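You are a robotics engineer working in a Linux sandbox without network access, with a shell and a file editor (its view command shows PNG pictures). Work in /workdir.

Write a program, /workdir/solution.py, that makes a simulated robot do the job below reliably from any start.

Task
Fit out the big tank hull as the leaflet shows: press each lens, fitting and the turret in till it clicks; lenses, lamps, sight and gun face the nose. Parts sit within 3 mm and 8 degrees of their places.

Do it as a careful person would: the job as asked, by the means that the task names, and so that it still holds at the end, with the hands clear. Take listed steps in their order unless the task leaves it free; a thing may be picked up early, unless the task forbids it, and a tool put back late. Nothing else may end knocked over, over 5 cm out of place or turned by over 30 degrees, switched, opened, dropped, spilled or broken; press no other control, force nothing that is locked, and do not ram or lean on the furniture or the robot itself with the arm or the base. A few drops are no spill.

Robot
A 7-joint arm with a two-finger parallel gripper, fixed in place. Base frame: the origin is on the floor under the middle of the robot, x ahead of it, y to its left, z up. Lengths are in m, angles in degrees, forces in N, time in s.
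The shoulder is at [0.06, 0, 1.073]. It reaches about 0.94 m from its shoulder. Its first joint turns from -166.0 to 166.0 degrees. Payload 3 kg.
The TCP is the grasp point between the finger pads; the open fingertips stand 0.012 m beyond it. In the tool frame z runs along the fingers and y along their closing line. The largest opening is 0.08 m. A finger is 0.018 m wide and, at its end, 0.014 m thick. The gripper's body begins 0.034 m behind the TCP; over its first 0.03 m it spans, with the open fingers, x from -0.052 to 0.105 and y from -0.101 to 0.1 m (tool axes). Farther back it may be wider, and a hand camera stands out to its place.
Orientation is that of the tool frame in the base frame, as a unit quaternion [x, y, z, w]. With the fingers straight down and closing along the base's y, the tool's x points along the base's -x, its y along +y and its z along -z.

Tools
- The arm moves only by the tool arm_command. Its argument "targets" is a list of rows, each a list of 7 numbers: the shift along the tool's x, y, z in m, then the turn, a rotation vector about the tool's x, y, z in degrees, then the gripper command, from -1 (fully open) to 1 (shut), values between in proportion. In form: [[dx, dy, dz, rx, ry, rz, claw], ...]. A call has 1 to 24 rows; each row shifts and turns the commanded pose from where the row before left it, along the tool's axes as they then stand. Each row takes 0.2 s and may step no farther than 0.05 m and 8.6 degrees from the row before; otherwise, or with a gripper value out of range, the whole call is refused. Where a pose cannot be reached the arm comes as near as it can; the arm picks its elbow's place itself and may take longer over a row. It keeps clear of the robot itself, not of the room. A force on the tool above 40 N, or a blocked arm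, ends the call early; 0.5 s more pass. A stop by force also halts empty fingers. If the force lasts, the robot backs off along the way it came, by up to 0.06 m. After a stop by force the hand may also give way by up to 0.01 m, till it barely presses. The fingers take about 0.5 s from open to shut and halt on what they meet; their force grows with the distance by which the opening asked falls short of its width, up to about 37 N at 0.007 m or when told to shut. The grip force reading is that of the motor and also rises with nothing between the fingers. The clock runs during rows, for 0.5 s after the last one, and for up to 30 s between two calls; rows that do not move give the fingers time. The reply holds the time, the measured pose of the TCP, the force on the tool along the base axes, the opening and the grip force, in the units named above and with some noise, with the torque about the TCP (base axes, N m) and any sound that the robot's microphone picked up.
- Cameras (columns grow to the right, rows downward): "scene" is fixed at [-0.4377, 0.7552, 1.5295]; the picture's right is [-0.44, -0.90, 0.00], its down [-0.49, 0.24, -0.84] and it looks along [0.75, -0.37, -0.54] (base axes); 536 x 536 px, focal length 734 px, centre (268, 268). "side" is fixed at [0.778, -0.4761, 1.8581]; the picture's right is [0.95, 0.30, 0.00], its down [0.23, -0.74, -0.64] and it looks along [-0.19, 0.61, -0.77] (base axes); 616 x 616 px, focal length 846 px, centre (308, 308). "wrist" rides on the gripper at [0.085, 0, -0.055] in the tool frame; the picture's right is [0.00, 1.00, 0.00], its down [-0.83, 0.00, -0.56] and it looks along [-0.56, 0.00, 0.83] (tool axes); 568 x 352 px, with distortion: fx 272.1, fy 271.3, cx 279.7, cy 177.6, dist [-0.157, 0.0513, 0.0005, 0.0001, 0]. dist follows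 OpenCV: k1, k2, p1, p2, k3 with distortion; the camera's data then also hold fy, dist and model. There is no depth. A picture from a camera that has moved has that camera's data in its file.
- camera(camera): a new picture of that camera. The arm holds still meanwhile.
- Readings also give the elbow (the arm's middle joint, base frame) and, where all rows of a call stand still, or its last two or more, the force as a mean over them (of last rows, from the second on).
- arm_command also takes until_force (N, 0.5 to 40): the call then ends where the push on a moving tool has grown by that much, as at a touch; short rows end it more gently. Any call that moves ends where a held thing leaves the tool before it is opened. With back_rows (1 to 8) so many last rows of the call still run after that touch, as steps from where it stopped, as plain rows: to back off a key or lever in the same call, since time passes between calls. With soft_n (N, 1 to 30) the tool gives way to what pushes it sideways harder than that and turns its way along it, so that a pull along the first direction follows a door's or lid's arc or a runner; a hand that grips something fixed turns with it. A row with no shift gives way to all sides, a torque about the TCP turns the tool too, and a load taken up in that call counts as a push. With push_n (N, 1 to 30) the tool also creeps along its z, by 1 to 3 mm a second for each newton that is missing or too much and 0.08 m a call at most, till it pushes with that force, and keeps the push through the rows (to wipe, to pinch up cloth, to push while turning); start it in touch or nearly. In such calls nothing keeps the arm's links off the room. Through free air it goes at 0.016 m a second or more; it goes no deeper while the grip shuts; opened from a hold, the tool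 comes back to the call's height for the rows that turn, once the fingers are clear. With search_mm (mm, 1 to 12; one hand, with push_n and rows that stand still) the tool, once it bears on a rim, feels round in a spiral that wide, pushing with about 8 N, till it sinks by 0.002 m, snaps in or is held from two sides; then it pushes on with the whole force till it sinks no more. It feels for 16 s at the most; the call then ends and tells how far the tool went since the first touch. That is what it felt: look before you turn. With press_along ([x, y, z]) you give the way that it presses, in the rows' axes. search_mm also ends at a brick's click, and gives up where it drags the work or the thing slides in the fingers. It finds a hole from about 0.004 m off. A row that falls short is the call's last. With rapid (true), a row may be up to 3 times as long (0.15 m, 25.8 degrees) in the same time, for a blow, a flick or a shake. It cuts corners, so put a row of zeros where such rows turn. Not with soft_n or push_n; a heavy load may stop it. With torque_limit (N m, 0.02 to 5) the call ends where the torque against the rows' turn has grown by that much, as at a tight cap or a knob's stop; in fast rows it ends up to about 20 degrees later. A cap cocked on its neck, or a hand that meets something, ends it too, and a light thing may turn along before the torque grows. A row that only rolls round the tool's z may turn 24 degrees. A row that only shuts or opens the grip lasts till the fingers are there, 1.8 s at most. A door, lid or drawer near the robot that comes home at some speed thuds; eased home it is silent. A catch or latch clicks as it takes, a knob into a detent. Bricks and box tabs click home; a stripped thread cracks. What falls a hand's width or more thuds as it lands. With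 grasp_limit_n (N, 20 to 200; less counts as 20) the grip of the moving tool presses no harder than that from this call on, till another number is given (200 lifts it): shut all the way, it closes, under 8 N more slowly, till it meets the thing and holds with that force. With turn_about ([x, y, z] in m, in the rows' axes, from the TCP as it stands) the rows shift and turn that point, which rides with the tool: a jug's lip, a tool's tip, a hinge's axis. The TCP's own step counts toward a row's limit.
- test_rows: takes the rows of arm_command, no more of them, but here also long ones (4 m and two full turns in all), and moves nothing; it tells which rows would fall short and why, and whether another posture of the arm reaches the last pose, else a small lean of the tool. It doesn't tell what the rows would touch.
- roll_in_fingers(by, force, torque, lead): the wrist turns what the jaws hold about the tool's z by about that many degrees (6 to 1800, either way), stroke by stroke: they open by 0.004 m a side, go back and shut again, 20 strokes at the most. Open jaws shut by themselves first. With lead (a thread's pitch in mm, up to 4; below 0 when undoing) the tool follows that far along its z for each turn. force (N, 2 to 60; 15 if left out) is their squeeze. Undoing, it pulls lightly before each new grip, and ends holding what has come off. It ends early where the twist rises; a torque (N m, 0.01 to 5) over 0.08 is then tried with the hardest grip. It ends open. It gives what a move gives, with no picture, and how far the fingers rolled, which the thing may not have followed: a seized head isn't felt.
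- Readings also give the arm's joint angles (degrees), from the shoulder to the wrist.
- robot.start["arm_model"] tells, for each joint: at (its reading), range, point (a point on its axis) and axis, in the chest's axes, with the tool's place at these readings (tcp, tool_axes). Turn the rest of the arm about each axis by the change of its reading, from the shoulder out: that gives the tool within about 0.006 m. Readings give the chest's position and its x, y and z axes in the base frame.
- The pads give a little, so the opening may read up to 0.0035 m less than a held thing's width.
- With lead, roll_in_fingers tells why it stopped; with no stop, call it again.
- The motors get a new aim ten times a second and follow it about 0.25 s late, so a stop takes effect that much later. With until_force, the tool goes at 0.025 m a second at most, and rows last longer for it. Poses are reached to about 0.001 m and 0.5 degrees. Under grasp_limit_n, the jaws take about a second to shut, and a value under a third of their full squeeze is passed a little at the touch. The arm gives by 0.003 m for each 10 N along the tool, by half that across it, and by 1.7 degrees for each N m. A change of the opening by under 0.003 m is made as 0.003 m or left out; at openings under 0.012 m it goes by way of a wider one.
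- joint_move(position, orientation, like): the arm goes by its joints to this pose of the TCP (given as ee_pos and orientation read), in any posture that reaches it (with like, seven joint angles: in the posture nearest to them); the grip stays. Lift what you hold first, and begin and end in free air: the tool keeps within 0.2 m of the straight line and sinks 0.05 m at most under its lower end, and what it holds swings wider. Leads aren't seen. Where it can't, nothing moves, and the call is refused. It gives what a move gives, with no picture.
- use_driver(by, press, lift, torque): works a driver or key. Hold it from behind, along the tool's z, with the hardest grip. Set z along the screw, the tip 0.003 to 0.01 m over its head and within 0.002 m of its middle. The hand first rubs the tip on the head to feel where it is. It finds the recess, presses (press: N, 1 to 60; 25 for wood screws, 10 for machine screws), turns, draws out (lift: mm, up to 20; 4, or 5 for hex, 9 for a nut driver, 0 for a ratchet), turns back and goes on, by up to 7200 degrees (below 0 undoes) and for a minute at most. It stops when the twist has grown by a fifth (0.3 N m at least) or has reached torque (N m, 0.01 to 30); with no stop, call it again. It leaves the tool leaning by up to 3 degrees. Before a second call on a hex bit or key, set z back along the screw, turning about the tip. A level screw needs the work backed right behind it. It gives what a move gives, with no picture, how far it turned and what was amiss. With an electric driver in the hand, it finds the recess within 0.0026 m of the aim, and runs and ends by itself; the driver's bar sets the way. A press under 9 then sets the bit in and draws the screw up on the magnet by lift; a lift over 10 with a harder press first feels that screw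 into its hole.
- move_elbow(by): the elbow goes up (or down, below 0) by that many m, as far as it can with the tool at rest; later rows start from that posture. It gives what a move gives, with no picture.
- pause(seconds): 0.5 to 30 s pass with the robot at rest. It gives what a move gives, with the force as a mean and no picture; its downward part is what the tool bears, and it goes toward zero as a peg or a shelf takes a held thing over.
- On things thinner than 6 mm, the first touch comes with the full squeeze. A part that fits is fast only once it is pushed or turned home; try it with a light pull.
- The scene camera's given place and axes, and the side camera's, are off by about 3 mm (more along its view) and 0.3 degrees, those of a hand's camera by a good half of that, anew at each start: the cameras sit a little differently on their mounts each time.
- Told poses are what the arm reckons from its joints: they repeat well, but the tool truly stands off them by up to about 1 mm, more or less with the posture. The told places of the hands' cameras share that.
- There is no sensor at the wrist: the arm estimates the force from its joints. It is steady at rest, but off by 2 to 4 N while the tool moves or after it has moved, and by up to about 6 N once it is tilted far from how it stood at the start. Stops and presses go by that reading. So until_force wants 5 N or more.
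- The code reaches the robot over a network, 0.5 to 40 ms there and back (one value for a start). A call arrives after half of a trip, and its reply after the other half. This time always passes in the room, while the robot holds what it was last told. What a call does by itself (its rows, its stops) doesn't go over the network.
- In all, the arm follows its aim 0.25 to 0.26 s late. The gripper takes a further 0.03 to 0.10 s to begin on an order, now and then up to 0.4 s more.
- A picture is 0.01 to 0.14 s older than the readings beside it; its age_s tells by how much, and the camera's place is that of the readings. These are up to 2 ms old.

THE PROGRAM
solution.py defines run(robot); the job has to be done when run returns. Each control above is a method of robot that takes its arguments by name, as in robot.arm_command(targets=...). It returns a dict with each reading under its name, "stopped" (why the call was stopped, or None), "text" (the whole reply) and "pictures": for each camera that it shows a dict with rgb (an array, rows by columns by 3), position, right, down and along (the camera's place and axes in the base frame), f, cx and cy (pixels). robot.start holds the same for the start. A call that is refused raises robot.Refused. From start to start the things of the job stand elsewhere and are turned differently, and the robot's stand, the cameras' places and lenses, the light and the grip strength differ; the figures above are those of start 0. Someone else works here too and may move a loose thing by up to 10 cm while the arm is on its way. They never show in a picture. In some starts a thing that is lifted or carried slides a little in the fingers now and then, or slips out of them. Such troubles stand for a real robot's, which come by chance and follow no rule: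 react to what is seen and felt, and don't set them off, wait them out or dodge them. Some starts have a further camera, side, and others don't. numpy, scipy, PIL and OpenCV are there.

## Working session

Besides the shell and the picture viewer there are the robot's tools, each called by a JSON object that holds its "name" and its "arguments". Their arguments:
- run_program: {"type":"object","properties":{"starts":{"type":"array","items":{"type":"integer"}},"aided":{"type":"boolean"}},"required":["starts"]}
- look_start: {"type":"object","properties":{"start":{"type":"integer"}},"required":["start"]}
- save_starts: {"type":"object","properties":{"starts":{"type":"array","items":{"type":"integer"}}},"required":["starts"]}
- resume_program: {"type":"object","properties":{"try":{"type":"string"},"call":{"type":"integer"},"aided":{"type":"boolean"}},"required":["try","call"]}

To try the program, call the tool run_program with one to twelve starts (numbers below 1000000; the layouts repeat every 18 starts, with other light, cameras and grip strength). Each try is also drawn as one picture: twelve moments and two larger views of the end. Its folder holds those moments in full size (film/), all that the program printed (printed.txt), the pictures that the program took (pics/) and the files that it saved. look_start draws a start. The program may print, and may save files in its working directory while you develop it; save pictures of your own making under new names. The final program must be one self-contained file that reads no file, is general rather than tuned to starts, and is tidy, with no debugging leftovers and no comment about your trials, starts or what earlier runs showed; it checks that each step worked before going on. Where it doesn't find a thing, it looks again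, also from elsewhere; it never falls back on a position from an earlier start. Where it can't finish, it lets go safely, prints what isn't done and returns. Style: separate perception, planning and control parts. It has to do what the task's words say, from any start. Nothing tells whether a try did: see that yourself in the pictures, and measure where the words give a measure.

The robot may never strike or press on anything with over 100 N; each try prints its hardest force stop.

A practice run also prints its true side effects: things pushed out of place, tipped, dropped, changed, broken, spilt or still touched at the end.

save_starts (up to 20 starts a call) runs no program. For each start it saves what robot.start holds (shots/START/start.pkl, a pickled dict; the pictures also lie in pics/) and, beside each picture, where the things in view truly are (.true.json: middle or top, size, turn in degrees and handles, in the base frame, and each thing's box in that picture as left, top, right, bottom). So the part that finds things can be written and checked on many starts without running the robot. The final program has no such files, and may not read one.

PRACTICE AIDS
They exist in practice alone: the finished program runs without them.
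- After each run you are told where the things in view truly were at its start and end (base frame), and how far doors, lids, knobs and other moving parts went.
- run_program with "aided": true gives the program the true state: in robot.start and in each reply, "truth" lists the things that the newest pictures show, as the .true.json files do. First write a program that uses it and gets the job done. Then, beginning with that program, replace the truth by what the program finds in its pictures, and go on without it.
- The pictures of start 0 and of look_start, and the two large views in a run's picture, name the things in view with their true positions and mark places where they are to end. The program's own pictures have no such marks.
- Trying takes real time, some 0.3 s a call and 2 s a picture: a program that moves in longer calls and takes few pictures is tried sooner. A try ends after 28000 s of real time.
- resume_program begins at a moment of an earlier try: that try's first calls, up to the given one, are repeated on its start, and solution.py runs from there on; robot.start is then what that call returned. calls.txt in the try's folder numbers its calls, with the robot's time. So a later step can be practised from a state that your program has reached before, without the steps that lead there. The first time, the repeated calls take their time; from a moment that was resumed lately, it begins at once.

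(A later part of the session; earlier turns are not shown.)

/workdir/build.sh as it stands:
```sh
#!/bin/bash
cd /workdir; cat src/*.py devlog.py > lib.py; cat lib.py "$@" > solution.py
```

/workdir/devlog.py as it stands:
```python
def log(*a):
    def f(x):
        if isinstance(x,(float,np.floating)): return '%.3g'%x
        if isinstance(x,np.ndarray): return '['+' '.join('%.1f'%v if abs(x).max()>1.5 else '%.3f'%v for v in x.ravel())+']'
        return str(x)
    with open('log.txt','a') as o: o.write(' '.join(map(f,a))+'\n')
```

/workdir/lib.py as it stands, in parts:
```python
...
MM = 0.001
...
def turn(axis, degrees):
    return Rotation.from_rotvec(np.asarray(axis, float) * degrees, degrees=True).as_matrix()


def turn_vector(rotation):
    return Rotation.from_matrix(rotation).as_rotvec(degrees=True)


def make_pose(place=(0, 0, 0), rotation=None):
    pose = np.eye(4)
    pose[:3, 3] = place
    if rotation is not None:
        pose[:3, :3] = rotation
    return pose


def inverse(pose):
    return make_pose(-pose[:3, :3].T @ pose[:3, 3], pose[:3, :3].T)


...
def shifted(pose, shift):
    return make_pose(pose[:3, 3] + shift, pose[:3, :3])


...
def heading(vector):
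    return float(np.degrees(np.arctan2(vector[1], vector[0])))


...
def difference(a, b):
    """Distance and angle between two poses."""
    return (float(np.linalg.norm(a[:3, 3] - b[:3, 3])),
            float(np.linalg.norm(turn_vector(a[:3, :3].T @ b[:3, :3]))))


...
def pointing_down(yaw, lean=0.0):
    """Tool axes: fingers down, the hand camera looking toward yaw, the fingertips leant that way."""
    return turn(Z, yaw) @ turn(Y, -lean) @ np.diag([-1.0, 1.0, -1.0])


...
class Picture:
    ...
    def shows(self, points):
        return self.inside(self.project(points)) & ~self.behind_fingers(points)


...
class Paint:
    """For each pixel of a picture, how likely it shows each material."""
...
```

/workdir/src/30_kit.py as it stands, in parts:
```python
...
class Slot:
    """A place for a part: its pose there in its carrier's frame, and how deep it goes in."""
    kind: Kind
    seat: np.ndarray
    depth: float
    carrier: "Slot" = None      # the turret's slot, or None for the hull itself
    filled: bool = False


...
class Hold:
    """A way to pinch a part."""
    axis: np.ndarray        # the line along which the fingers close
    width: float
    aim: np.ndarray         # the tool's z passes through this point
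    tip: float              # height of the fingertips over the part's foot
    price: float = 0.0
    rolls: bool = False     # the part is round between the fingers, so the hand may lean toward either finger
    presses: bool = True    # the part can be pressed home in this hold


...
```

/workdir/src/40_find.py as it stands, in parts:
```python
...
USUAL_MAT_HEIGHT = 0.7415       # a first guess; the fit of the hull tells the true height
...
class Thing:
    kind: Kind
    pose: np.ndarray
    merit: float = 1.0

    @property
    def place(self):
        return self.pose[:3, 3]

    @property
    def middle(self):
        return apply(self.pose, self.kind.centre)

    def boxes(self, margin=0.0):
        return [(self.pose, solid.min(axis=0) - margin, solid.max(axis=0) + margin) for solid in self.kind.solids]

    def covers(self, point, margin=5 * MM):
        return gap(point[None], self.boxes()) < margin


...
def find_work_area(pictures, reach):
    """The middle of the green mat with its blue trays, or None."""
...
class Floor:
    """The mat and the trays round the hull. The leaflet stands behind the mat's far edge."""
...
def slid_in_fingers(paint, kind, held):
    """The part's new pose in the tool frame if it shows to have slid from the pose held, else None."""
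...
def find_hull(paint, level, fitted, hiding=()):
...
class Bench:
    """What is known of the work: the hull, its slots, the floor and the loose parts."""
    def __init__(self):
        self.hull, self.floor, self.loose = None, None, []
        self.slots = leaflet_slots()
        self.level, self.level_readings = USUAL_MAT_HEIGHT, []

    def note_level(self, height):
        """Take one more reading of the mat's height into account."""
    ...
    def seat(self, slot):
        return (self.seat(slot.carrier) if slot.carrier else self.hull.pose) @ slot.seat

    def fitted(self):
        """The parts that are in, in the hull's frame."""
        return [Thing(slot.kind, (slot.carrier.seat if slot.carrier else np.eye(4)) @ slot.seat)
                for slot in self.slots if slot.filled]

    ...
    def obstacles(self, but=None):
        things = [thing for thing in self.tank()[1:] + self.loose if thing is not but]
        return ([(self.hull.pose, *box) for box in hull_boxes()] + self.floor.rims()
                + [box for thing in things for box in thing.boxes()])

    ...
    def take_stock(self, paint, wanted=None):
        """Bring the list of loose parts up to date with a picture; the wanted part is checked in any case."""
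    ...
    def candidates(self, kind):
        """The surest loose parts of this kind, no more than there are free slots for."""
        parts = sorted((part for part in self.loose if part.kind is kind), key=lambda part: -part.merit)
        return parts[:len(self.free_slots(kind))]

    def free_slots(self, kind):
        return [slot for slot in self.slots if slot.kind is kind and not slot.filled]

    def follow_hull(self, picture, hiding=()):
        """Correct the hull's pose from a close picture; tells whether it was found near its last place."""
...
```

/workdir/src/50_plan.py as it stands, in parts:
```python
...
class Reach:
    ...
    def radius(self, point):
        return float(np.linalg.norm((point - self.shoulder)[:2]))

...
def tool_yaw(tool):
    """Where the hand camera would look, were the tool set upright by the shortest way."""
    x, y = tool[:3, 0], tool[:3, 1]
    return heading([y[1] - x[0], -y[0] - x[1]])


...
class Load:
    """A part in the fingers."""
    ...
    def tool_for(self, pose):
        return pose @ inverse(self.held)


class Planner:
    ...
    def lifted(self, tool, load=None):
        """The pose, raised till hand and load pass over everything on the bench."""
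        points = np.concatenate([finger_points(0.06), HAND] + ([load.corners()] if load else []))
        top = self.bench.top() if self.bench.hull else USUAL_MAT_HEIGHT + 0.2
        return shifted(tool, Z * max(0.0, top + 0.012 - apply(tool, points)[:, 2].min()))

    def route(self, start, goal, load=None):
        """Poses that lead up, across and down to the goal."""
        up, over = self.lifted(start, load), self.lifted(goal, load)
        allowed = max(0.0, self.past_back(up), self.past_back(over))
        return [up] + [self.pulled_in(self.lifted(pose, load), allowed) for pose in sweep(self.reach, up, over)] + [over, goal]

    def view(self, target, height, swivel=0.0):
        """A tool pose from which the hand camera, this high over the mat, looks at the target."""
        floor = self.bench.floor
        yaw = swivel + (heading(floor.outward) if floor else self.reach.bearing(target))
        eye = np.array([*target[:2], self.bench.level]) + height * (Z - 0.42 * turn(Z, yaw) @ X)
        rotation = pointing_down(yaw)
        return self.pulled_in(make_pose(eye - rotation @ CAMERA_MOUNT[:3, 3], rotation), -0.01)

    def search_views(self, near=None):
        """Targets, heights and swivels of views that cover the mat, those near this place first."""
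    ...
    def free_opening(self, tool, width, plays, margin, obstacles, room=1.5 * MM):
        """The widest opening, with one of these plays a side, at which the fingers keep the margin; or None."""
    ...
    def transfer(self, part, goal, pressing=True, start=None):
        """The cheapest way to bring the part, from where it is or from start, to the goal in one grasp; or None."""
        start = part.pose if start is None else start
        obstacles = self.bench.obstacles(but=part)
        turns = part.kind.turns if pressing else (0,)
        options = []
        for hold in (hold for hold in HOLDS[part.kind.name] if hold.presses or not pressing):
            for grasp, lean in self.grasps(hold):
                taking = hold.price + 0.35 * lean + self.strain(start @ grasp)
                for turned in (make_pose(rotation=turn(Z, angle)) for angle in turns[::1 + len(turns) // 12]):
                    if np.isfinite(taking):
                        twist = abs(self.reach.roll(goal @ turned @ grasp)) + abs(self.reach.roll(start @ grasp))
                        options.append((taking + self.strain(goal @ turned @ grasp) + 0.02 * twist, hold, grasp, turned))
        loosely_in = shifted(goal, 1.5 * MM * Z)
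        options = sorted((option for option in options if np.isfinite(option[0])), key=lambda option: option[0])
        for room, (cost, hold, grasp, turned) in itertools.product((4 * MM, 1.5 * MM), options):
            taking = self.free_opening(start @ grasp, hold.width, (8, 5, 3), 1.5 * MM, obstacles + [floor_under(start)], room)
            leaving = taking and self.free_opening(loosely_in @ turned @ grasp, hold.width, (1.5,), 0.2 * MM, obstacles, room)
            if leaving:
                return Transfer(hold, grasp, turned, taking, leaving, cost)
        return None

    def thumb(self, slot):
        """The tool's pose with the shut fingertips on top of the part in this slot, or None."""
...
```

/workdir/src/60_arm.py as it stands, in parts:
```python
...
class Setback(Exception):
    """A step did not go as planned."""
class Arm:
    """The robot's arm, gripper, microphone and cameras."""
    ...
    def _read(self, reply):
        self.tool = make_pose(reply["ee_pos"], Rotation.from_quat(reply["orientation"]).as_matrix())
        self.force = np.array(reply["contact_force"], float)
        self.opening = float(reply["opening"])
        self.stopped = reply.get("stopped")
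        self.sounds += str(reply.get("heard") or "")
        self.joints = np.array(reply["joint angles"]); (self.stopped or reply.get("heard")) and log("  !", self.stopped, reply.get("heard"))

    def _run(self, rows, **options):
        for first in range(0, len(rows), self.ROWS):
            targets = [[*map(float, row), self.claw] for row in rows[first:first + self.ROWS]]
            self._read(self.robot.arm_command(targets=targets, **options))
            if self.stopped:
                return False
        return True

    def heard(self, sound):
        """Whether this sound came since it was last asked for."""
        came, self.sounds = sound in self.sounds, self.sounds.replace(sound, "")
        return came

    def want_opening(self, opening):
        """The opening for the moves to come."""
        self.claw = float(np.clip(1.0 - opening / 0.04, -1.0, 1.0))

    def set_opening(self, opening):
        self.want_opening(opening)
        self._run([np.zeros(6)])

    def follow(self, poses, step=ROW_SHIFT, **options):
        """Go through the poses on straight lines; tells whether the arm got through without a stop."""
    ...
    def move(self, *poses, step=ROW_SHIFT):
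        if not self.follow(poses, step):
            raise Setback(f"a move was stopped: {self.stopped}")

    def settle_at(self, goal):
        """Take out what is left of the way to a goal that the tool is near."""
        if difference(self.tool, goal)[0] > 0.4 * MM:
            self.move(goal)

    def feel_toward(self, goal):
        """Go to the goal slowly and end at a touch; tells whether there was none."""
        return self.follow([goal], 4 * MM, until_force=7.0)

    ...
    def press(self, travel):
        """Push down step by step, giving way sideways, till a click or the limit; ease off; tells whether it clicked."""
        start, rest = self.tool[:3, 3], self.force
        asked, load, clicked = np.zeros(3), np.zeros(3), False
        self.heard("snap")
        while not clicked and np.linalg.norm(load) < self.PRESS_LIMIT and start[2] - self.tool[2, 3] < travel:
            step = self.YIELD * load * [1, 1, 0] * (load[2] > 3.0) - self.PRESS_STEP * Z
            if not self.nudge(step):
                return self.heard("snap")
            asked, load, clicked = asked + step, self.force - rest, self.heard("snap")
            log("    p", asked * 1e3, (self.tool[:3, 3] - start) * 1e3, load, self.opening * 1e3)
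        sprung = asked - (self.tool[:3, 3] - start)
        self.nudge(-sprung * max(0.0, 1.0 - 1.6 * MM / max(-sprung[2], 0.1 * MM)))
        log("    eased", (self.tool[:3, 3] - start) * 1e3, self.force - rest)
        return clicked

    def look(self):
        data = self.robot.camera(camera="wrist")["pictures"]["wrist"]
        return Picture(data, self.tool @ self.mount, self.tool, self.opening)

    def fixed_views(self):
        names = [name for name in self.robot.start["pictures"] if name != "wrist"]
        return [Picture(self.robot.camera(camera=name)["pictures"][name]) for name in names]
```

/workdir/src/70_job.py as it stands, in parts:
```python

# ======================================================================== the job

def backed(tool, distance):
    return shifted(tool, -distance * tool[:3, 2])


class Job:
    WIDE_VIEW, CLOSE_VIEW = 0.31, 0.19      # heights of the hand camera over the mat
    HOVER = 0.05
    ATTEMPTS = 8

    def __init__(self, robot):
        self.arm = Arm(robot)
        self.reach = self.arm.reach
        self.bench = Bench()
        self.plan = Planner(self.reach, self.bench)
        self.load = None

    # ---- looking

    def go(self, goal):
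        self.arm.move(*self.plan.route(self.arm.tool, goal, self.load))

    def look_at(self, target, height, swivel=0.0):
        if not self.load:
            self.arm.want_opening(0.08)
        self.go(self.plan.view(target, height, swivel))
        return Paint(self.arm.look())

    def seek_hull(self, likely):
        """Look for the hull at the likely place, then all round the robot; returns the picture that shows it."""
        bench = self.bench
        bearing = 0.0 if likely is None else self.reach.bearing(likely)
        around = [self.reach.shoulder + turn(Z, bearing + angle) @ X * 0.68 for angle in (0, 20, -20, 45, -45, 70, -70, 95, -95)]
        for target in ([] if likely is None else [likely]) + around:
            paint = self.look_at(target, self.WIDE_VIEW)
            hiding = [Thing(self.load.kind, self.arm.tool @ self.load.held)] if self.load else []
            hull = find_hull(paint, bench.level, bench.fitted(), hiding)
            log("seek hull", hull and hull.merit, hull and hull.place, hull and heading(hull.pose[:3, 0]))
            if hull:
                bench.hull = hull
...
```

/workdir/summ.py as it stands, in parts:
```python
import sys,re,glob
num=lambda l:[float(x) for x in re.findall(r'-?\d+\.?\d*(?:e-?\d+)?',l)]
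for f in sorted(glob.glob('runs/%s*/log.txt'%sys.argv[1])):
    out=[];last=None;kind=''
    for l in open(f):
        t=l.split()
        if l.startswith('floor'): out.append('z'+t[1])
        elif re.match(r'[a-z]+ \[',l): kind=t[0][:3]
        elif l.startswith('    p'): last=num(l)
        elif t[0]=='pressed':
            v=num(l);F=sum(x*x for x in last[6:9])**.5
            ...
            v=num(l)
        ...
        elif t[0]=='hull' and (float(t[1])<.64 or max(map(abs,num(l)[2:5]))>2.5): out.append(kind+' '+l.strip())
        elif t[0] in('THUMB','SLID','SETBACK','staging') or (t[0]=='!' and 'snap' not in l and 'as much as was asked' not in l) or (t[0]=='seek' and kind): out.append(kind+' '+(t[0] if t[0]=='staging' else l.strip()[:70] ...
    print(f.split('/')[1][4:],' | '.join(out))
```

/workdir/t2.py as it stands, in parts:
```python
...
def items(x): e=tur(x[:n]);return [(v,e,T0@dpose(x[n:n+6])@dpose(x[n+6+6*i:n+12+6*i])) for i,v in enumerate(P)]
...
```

```bash
cd /workdir; python3 - <<'EOF'
p='src/60_arm.py'; s=open(p).read()
s=s.replace('''            self._read(self.robot.arm_command(targets=targets, **options))
''','''            try:
                self._read(self.robot.arm_command(targets=targets, **options))
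            except self.robot.Refused as refusal:
                raise Setback(f"a move was refused: {refusal}") from None
''')
s=s.replace("1.0 - 1.6 * MM / max(-sprung[2], 0.1 * MM)","1.0 - 0.7 * MM / max(-sprung[2], 0.1 * MM)")
open(p,'w').write(s)

p='src/50_plan.py'; s=open(p).read()
s=s.replace("hold.width, (1.5,), 0.2 * MM","hold.width, (4, 1.5), 0.2 * MM")
s=s.replace('''    width: float

    def corners''','''    width: float
    origin: np.ndarray      # the pose from which it was taken
    opening: float          # that of the fingers before they took it

    def corners''')
s=s.replace("taking = hold.price + 0.35 * lean","taking = hold.price + 40 * part.failed_holds.count(hold) + 0.35 * lean")
open(p,'w').write(s)

p='src/40_find.py'; s=open(p).read()
s=s.replace('''    merit: float = 1.0

''','''    merit: float = 1.0
    failed_holds: list = field(default_factory=list)

''',1)
open(p,'w').write(s)

open('devlog.py','a').write('''

def dump(tag,picture,**kw):
    import pickle
    with open('dump.pkl','ab') as o: pickle.dump((tag,picture.rgb.astype(np.uint8),{k:v for k,v in vars(picture).items() if k!='rgb'},kw),o)
''')

open('src/70_job.py','w').write('''

# ======================================================================== the job

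def backed(tool, distance):
    return shifted(tool, -distance * tool[:3, 2])


class NotFound(Setback):
    """A thing did not show anywhere."""


class Job:
    WIDE_VIEW, CLOSE_VIEW = 0.31, 0.19      # heights of the hand camera over the mat
    HOVER = 0.05
    ATTEMPTS = 16                           # for each kind of part

    def __init__(self, robot):
        self.arm = Arm(robot)
        self.reach = self.arm.reach
        self.bench = Bench()
        self.plan = Planner(self.reach, self.bench)
        self.load = None

    # ---- looking

    def go(self, goal):
        self.arm.move(*self.plan.route(self.arm.tool, goal, self.load))

    def look_at(self, target, height, swivel=0.0):
        if not self.load:
            self.arm.want_opening(0.08)
        self.go(self.plan.view(target, height, swivel))
        return Paint(self.arm.look())

    def in_hand(self):
        return [Thing(self.load.kind, self.arm.tool @ self.load.held)] if self.load else []

    def seek_hull(self, likely):
        """Look for the hull at the likely place, then all round the robot; returns the picture that shows it."""
        bench = self.bench
        bearing = 0.0 if likely is None else self.reach.bearing(likely)
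        around = [self.reach.shoulder + turn(Z, bearing + angle) @ X * 0.68 for angle in (0, 20, -20, 45, -45, 70, -70, 95, -95)]
        for target in ([] if likely is None else [likely]) + around:
            paint = self.look_at(target, self.WIDE_VIEW)
            hull = find_hull(paint, bench.level, bench.fitted(), self.in_hand())
            log("seek hull", hull and hull.merit, hull and hull.place, hull and heading(hull.pose[:3, 0]))
            if hull:
                bench.hull = hull
                return paint
        raise NotFound("the hull was not found")

    def survey(self):
        """Find the hull, map the mat and list the parts on the trays."""
        bench = self.bench
        paints = [self.seek_hull(find_work_area(self.arm.fixed_views(), self.reach))]
        bearing = self.reach.bearing(bench.hull.place)
        across = bench.hull.pose[:3, 0]
        paints += [self.look_at(bench.hull.place + side * 0.22 * across, self.WIDE_VIEW) for side in (1, -1)]
        bench.floor = Floor(paints, bench.hull, bearing)
        for offset in (-0.04, 0.0, 0.04):
            bench.follow_hull(self.look_at(bench.hull.place + offset * bench.floor.outward, self.CLOSE_VIEW).picture)
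        log("floor", "%.1f" % (bench.level * 1e3), *[tray.place for tray in bench.floor.trays])
        for tray in sorted(bench.floor.trays, key=lambda tray: tray.place @ across):
            for offset in (-0.06, 0.06):
                paints.append(self.look_at(tray.place + offset * bench.floor.outward, self.CLOSE_VIEW))
                bench.take_stock(paints[-1])
        bench.floor = Floor(paints, bench.hull, bearing)

    def search(self, kind, near=None):
        """Look over the bench till one more loose part of this kind shows."""
        bench = self.bench
        known = sum(part.kind is kind for part in bench.loose)
        for target, height, swivel in self.plan.search_views(near):
            paint = self.look_at(target, height, swivel)
            dump("search", paint.picture, kind=kind.name)
            bench.take_stock(paint)
            if sum(part.kind is kind for part in bench.loose) > known:
                return
        raise NotFound(f"no loose {kind.name} was found")

    # ---- handling

    def take(self, part, transfer):
        """Check the part from close by, grip it and lift it."""
        arm, expected = self.arm, part.pose
        arm.want_opening(transfer.taking)
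        self.go(backed(part.pose @ transfer.grasp, self.HOVER))
        self.bench.take_stock(Paint(arm.look()), wanted=part)
        distance, angle = difference(expected, part.pose)
        log("  close look", part.merit, distance * 1e3, angle, part.place * 1e3, heading(part.pose[:3, 0]), arm.joints)
        if part not in self.bench.loose:
            if not any(other.kind is part.kind and np.linalg.norm(other.place - expected[:3, 3]) < 0.11 for other in self.bench.loose):
                self.search(part.kind, expected[:3, 3])
            raise Setback(f"the {part.kind.name} was not where it had been")
        tool, width = part.pose @ transfer.grasp, transfer.hold.width
        if angle > 15 or not self.plan.free_opening(tool, transfer.taking, (0,), 0.0, self.bench.obstacles(but=part), 0.0):
            raise Setback(f"the {part.kind.name} needs another grasp")
        arm.move(backed(tool, 0.025))
        if arm.feel_toward(backed(tool, 0.6 * MM)):
            arm.settle_at(tool)
        elif difference(arm.tool, tool)[0] > 3 * MM:
            part.failed_holds.append(transfer.hold)
            arm.move(backed(arm.tool, self.HOVER))
            raise Setback(f"the hand met something on its way to the {part.kind.name}")
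        arm.set_opening(0.0)
        log("  gripped", arm.opening * 1e3, (inverse(tool) @ arm.tool)[:3, 3] * 1e3, turn_vector((inverse(tool) @ arm.tool)[:3, :3]), arm.force)
        if not -3.5 * MM < arm.opening - width < 1.0 * MM:
            part.failed_holds.append(transfer.hold)
            self.let_go(transfer.taking)
            raise Setback(f"the grip on the {part.kind.name} was not right")
        miss = inverse(arm.tool) @ tool
        between_pads = make_pose(miss[:3, 3] * [1, 0, 1], turn(Y, turn_vector(miss[:3, :3])[1]))
        self.load = Load(part.kind, between_pads @ inverse(transfer.grasp), arm.opening, part.pose, transfer.taking)
        self.bench.loose.remove(part)
        dump("gripped", arm.look(), kind=part.kind.name, held=self.load.held)
        arm.move(shifted(arm.tool, 0.012 * Z), step=6 * MM)

    def let_go(self, opening):
        arm = self.arm
        arm.set_opening(opening)
        self.load = None
        clear = backed(arm.tool, 0.024)
        if not arm.follow([clear], 8 * MM):
            arm.move(clear, step=8 * MM)

    def still_holding(self):
        return self.arm.opening > 0.4 * self.load.width

    def check_load(self, picture):
        """See whether the part still sits in the fingers as it did."""
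        load = self.load
        dump("inhand", picture, kind=load.kind.name, held=load.held)
        if abs(self.arm.opening - load.width) > 2 * MM or slid_in_fingers(Paint(picture), load.kind, load.held) is not None:
            raise Setback(f"the {load.kind.name} has moved in the fingers")

    def set_down(self, pose, opening):
        """Lower the load till it touches down, and let go of it."""
        arm, load = self.arm, self.load
        self.go(shifted(load.tool_for(pose), 0.014 * Z))
        arm.follow([shifted(load.tool_for(pose), -0.003 * Z)], MM, until_force=5.0)
        log("  set down", (arm.tool - load.tool_for(pose))[:3, 3] * 1e3, arm.force)
        if not self.still_holding():
            raise Setback(f"the {load.kind.name} slipped out")
        self.bench.loose.append(Thing(load.kind, pose))
        self.let_go(opening)

    def line_up(self, slot, turned):
        """Bring the load over its slot by sight; returns the tool's pose with the part seated."""
        arm, bench, load = self.arm, self.bench, self.load
        for _ in range(4):
            expected = load.tool_for(bench.seat(slot) @ turned)
            self.go(self.plan.lifted(expected, load))
            picture = arm.look()
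            self.check_load(picture)
            if not bench.follow_hull(picture, self.in_hand()):
                self.seek_hull(bench.hull.place)
                continue
            seated = load.tool_for(bench.seat(slot) @ turned)
            distance, angle = difference(expected, seated)
            log("  lined up", distance * 1e3, angle, arm.joints)
            if distance < 6 * MM and angle < 4.0:
                return seated
        raise Setback(f"the {load.kind.name} could not be lined up")

    def press_in(self, slot, transfer):
        """Press the load into its slot till it clicks, and let go of it."""
        arm = self.arm
        for offset in (0.0, 2.2 * MM, -2.2 * MM):
            seated = self.line_up(slot, transfer.turn)
            mouth = shifted(seated, (slot.depth + 2 * MM) * Z + offset * np.cross(seated[:3, 1], Z))
            arm.move(shifted(mouth, 3 * MM * Z), step=0.01)
            arm.move(mouth)
            clicked = arm.press(slot.depth + 5 * MM)
            log("  pressed", clicked, (arm.tool - seated)[:3, 3] * 1e3)
            if not self.still_holding():
                raise Setback(f"the {slot.kind.name} slipped out")
            if clicked or arm.tool[2, 3] < seated[2, 3] + 0.6 * slot.depth:
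                slot.filled = True
                self.let_go(transfer.leaving)
                slot.fast = arm.last_click(clicked)
                return
        raise Setback(f"the {slot.kind.name} did not go in")

    def thumb_in(self, slot):
        """Press on a part that stands in its slot with the shut fingertips."""
        arm = self.arm
        self.go(self.plan.lifted(arm.tool))
        self.bench.follow_hull(arm.look())
        tool = self.plan.thumb(slot)
        if tool is None:
            slot.filled = False
            raise Setback(f"the {slot.kind.name} cannot be pressed from above")
        arm.set_opening(0.0)
        self.go(shifted(tool, 0.014 * Z))
        arm.move(shifted(tool, 0.008 * Z))
        clicked = arm.press(0.012)
        log("  THUMB", clicked, (arm.tool - tool)[:3, 3] * 1e3)
        slot.filled = slot.fast = clicked or abs(arm.tool[2, 3] - tool[2, 3]) < 2 * MM
        arm.move(shifted(arm.tool, 0.015 * Z))

    def fit_one(self, kind):
        """Bring the farthest loose part of this kind into the nearest free slot, or a step nearer to that."""
        bench = self.bench
        if not bench.candidates(kind):
            self.search(kind, bench.lost.get(kind))
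        part = max(bench.candidates(kind), key=lambda part: self.reach.radius(part.place))
        slot = min(bench.free_slots(kind), key=lambda slot: np.linalg.norm(bench.seat(slot)[:3, 3] - part.place))
        transfer = self.plan.transfer(part, bench.seat(slot))
        log(kind.name, part.place * 1e3, transfer and (round(transfer.cost), float(transfer.hold.width), round(difference(transfer.grasp, make_pose(rotation=pointing_down(tool_yaw(transfer.grasp))))[1])))
        if transfer:
            self.take(part, transfer)
            self.press_in(slot, transfer)
            return
        staging = self.plan.staging(part, bench.seat(slot))
        if not staging:
            bench.take_stock(self.look_at(part.place, self.CLOSE_VIEW), wanted=part)
            raise Setback(f"no grasp suits the {kind.name}")
        pose, transfer = staging
        log("  staging", pose[:3, 3] * 1e3, transfer.hold.width)
        self.take(part, transfer)
        self.set_down(pose, transfer.leaving)

    def empty_hand(self):
        """Put the load back where it was taken from, or note that it has slipped out."""
        load = self.load
        self.arm.set_opening(0.0)
        if self.still_holding():
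            self.set_down(load.origin, load.opening)
        else:
            self.bench.lost[load.kind] = self.in_hand()[0].middle
            self.load = None
            log("LOST at", self.bench.lost[load.kind] * 1e3)
            dump("lost", self.arm.look())

    def fit_all(self, kind):
        """Work on till all parts of this kind are fast in their slots, or the attempts are used up."""
        bench = self.bench
        for _ in range(self.ATTEMPTS):
            unsure = [slot for slot in bench.slots if slot.filled and not slot.fast]
            try:
                if self.load:
                    self.empty_hand()
                elif unsure:
                    self.thumb_in(unsure[0])
                elif bench.free_slots(kind):
                    self.fit_one(kind)
                else:
                    return
            except Setback as setback:
                print("Setback:", setback); log("SETBACK", setback)
                if isinstance(setback, NotFound):
                    return

    def run(self):
        bench = self.bench
        self.survey()
        for kind in dict.fromkeys(slot.kind for slot in bench.slots):
            if all(slot.carrier is None or slot.carrier.fast for slot in bench.free_slots(kind)):
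                self.fit_all(kind)
        self.look_at(bench.hull.place, self.CLOSE_VIEW + 0.03)
        print("missing:", [slot.kind.name for slot in bench.slots if not slot.fast])


def run(robot):
    Job(robot).run()
''')
p='src/30_kit.py'; s=open(p).read()
s=s.replace('''    filled: bool = False
''','''    filled: bool = False        # a part stands in it
    fast: bool = False          # and has clicked home
''')
open(p,'w').write(s)
p='src/40_find.py'; s=open(p).read()
s=s.replace('''        self.level, self.level_readings = USUAL_MAT_HEIGHT, []
''','''        self.level, self.level_readings = USUAL_MAT_HEIGHT, []
        self.lost = {}      # for kinds of which a part has slipped out of the hand, where that was
''')
open(p,'w').write(s)
p='src/60_arm.py'; s=open(p).read()
a=s.index('    def heard('); b=s.index('    def want_opening')
s=s[:a]+'''    def last_click(self, before=False):
        """Whether the last of the sounds since the last asking was a snap, not a pop; without either, before."""
        snap, pop, self.sounds = self.sounds.rfind("snap"), self.sounds.rfind("pop"), ""
        return before if snap == pop else snap > pop

'''+s[b:]
s=s.replace('''        self.heard("snap")
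        while''','''        self.last_click()
        while''').replace('self.heard("snap")','self.last_click()')
open(p,'w').write(s)
EOF
./build.sh; sed -n '/def press/,/return clicked/p' src/60_arm.py; sed -i "s/('THUMB','SLID','SETBACK','staging')/('THUMB','SLID','SETBACK','staging','LOST')/" summ.py; python3 -c "import solution"; python3 t6.py 2>&1 | tail -3 | cut -c1-300; cat t6.py | head -40
```

```text
    def press(self, travel):
        """Push down step by step, giving way sideways, till a click or the limit; ease off; tells whether it clicked."""
        start, rest = self.tool[:3, 3], self.force
        asked, load, clicked = np.zeros(3), np.zeros(3), False
        self.last_click()
        while not clicked and np.linalg.norm(load) < self.PRESS_LIMIT and start[2] - self.tool[2, 3] < travel:
            step = self.YIELD * load * [1, 1, 0] * (load[2] > 3.0) - self.PRESS_STEP * Z
            if not self.nudge(step):
                return self.last_click()
            asked, load, clicked = asked + step, self.force - rest, self.last_click()
            log("    p", asked * 1e3, (self.tool[:3, 3] - start) * 1e3, load, self.opening * 1e3)
        sprung = asked - (self.tool[:3, 3] - start)
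        self.nudge(-sprung * max(0.0, 1.0 - 0.7 * MM / max(-sprung[2], 0.1 * MM)))
        log("    eased", (self.tool[:3, 3] - start) * 1e3, self.force - rest)
        return clicked
15 14 [0.06 0.  ] lam S(0 t45 w14 c3)w14 l0|tur w54 l26 c19
16 14 [0.06 0.  ] dru w17 l5 c53 WALL18
17 14 [0.06 0.  ] tur w54 l31 c23
from ds import *
import time,sys
for s in range(0,18):
    st0=dev.load(s);r=Reach(st0);b=Bench();T=things(s);b.hull=Thing(HULL,[P for k,P in T if k=='hull'][0])
    pics=[x[3] for x in data() if x[0]%18==s%18] or [Picture(p) for n,p in st0['pictures'].items() if n!='wrist']
    b.floor=Floor([Paint(x) for x in pics],b.hull,r.bearing(b.hull.place));b.loose=[Thing(KINDS[k],P) for k,P in T if k!='hull']
    pl=Planner(r,b);out=[];t=time.time()
    for k in dict.fromkeys(x.kind for x in b.slots):
        for part in sorted([x for x in b.loose if x.kind is k],key=lambda x:-r.radius(x.place)):
            slot=min([x for x in b.slots if x.kind is k and not x.filled],key=lambda x:np.linalg.norm(b.seat(x)[:3,3]-part.place))
            tr=pl.transfer(part,b.seat(slot));txt=''
            if tr is None:
                st=pl.staging(part,b.seat(slot));txt='S(%s)'%(st and '%.0f t%.0f w%.0f c%.0f'%(np.linalg.norm(st[0][:3,3]-part.place)*1e3,difference(st[0],part.pose)[1],st[1].hold.width*1e3,st[1].cost))
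                if st: part.pose=st[0];tr=pl.transfer(part,b.seat(slot))
            if tr:
                G=b.seat(slot)@tr.turn@tr.grasp
                txt+='w%.0f l%.0f'%(tr.hold.width*1e3,np.degrees(np.arccos(min(1,-G[2,2]))))+(' c%.0f'%tr.cost if tr.cost>6 else '')+(' WALL%.0f'%(pl.past_back(G)*1e3) if pl.past_back(G)>0 else '')
            if txt[:1]=='S' or not tr or tr.cost>16: out.append(k.name[:3]+' '+txt)
            slot.filled=True;b.loose.remove(part)
    if s<18 or 'None' in str(out): print(s,len(T),np.round(r.shoulder[:2],2),'|'.join(out))
```

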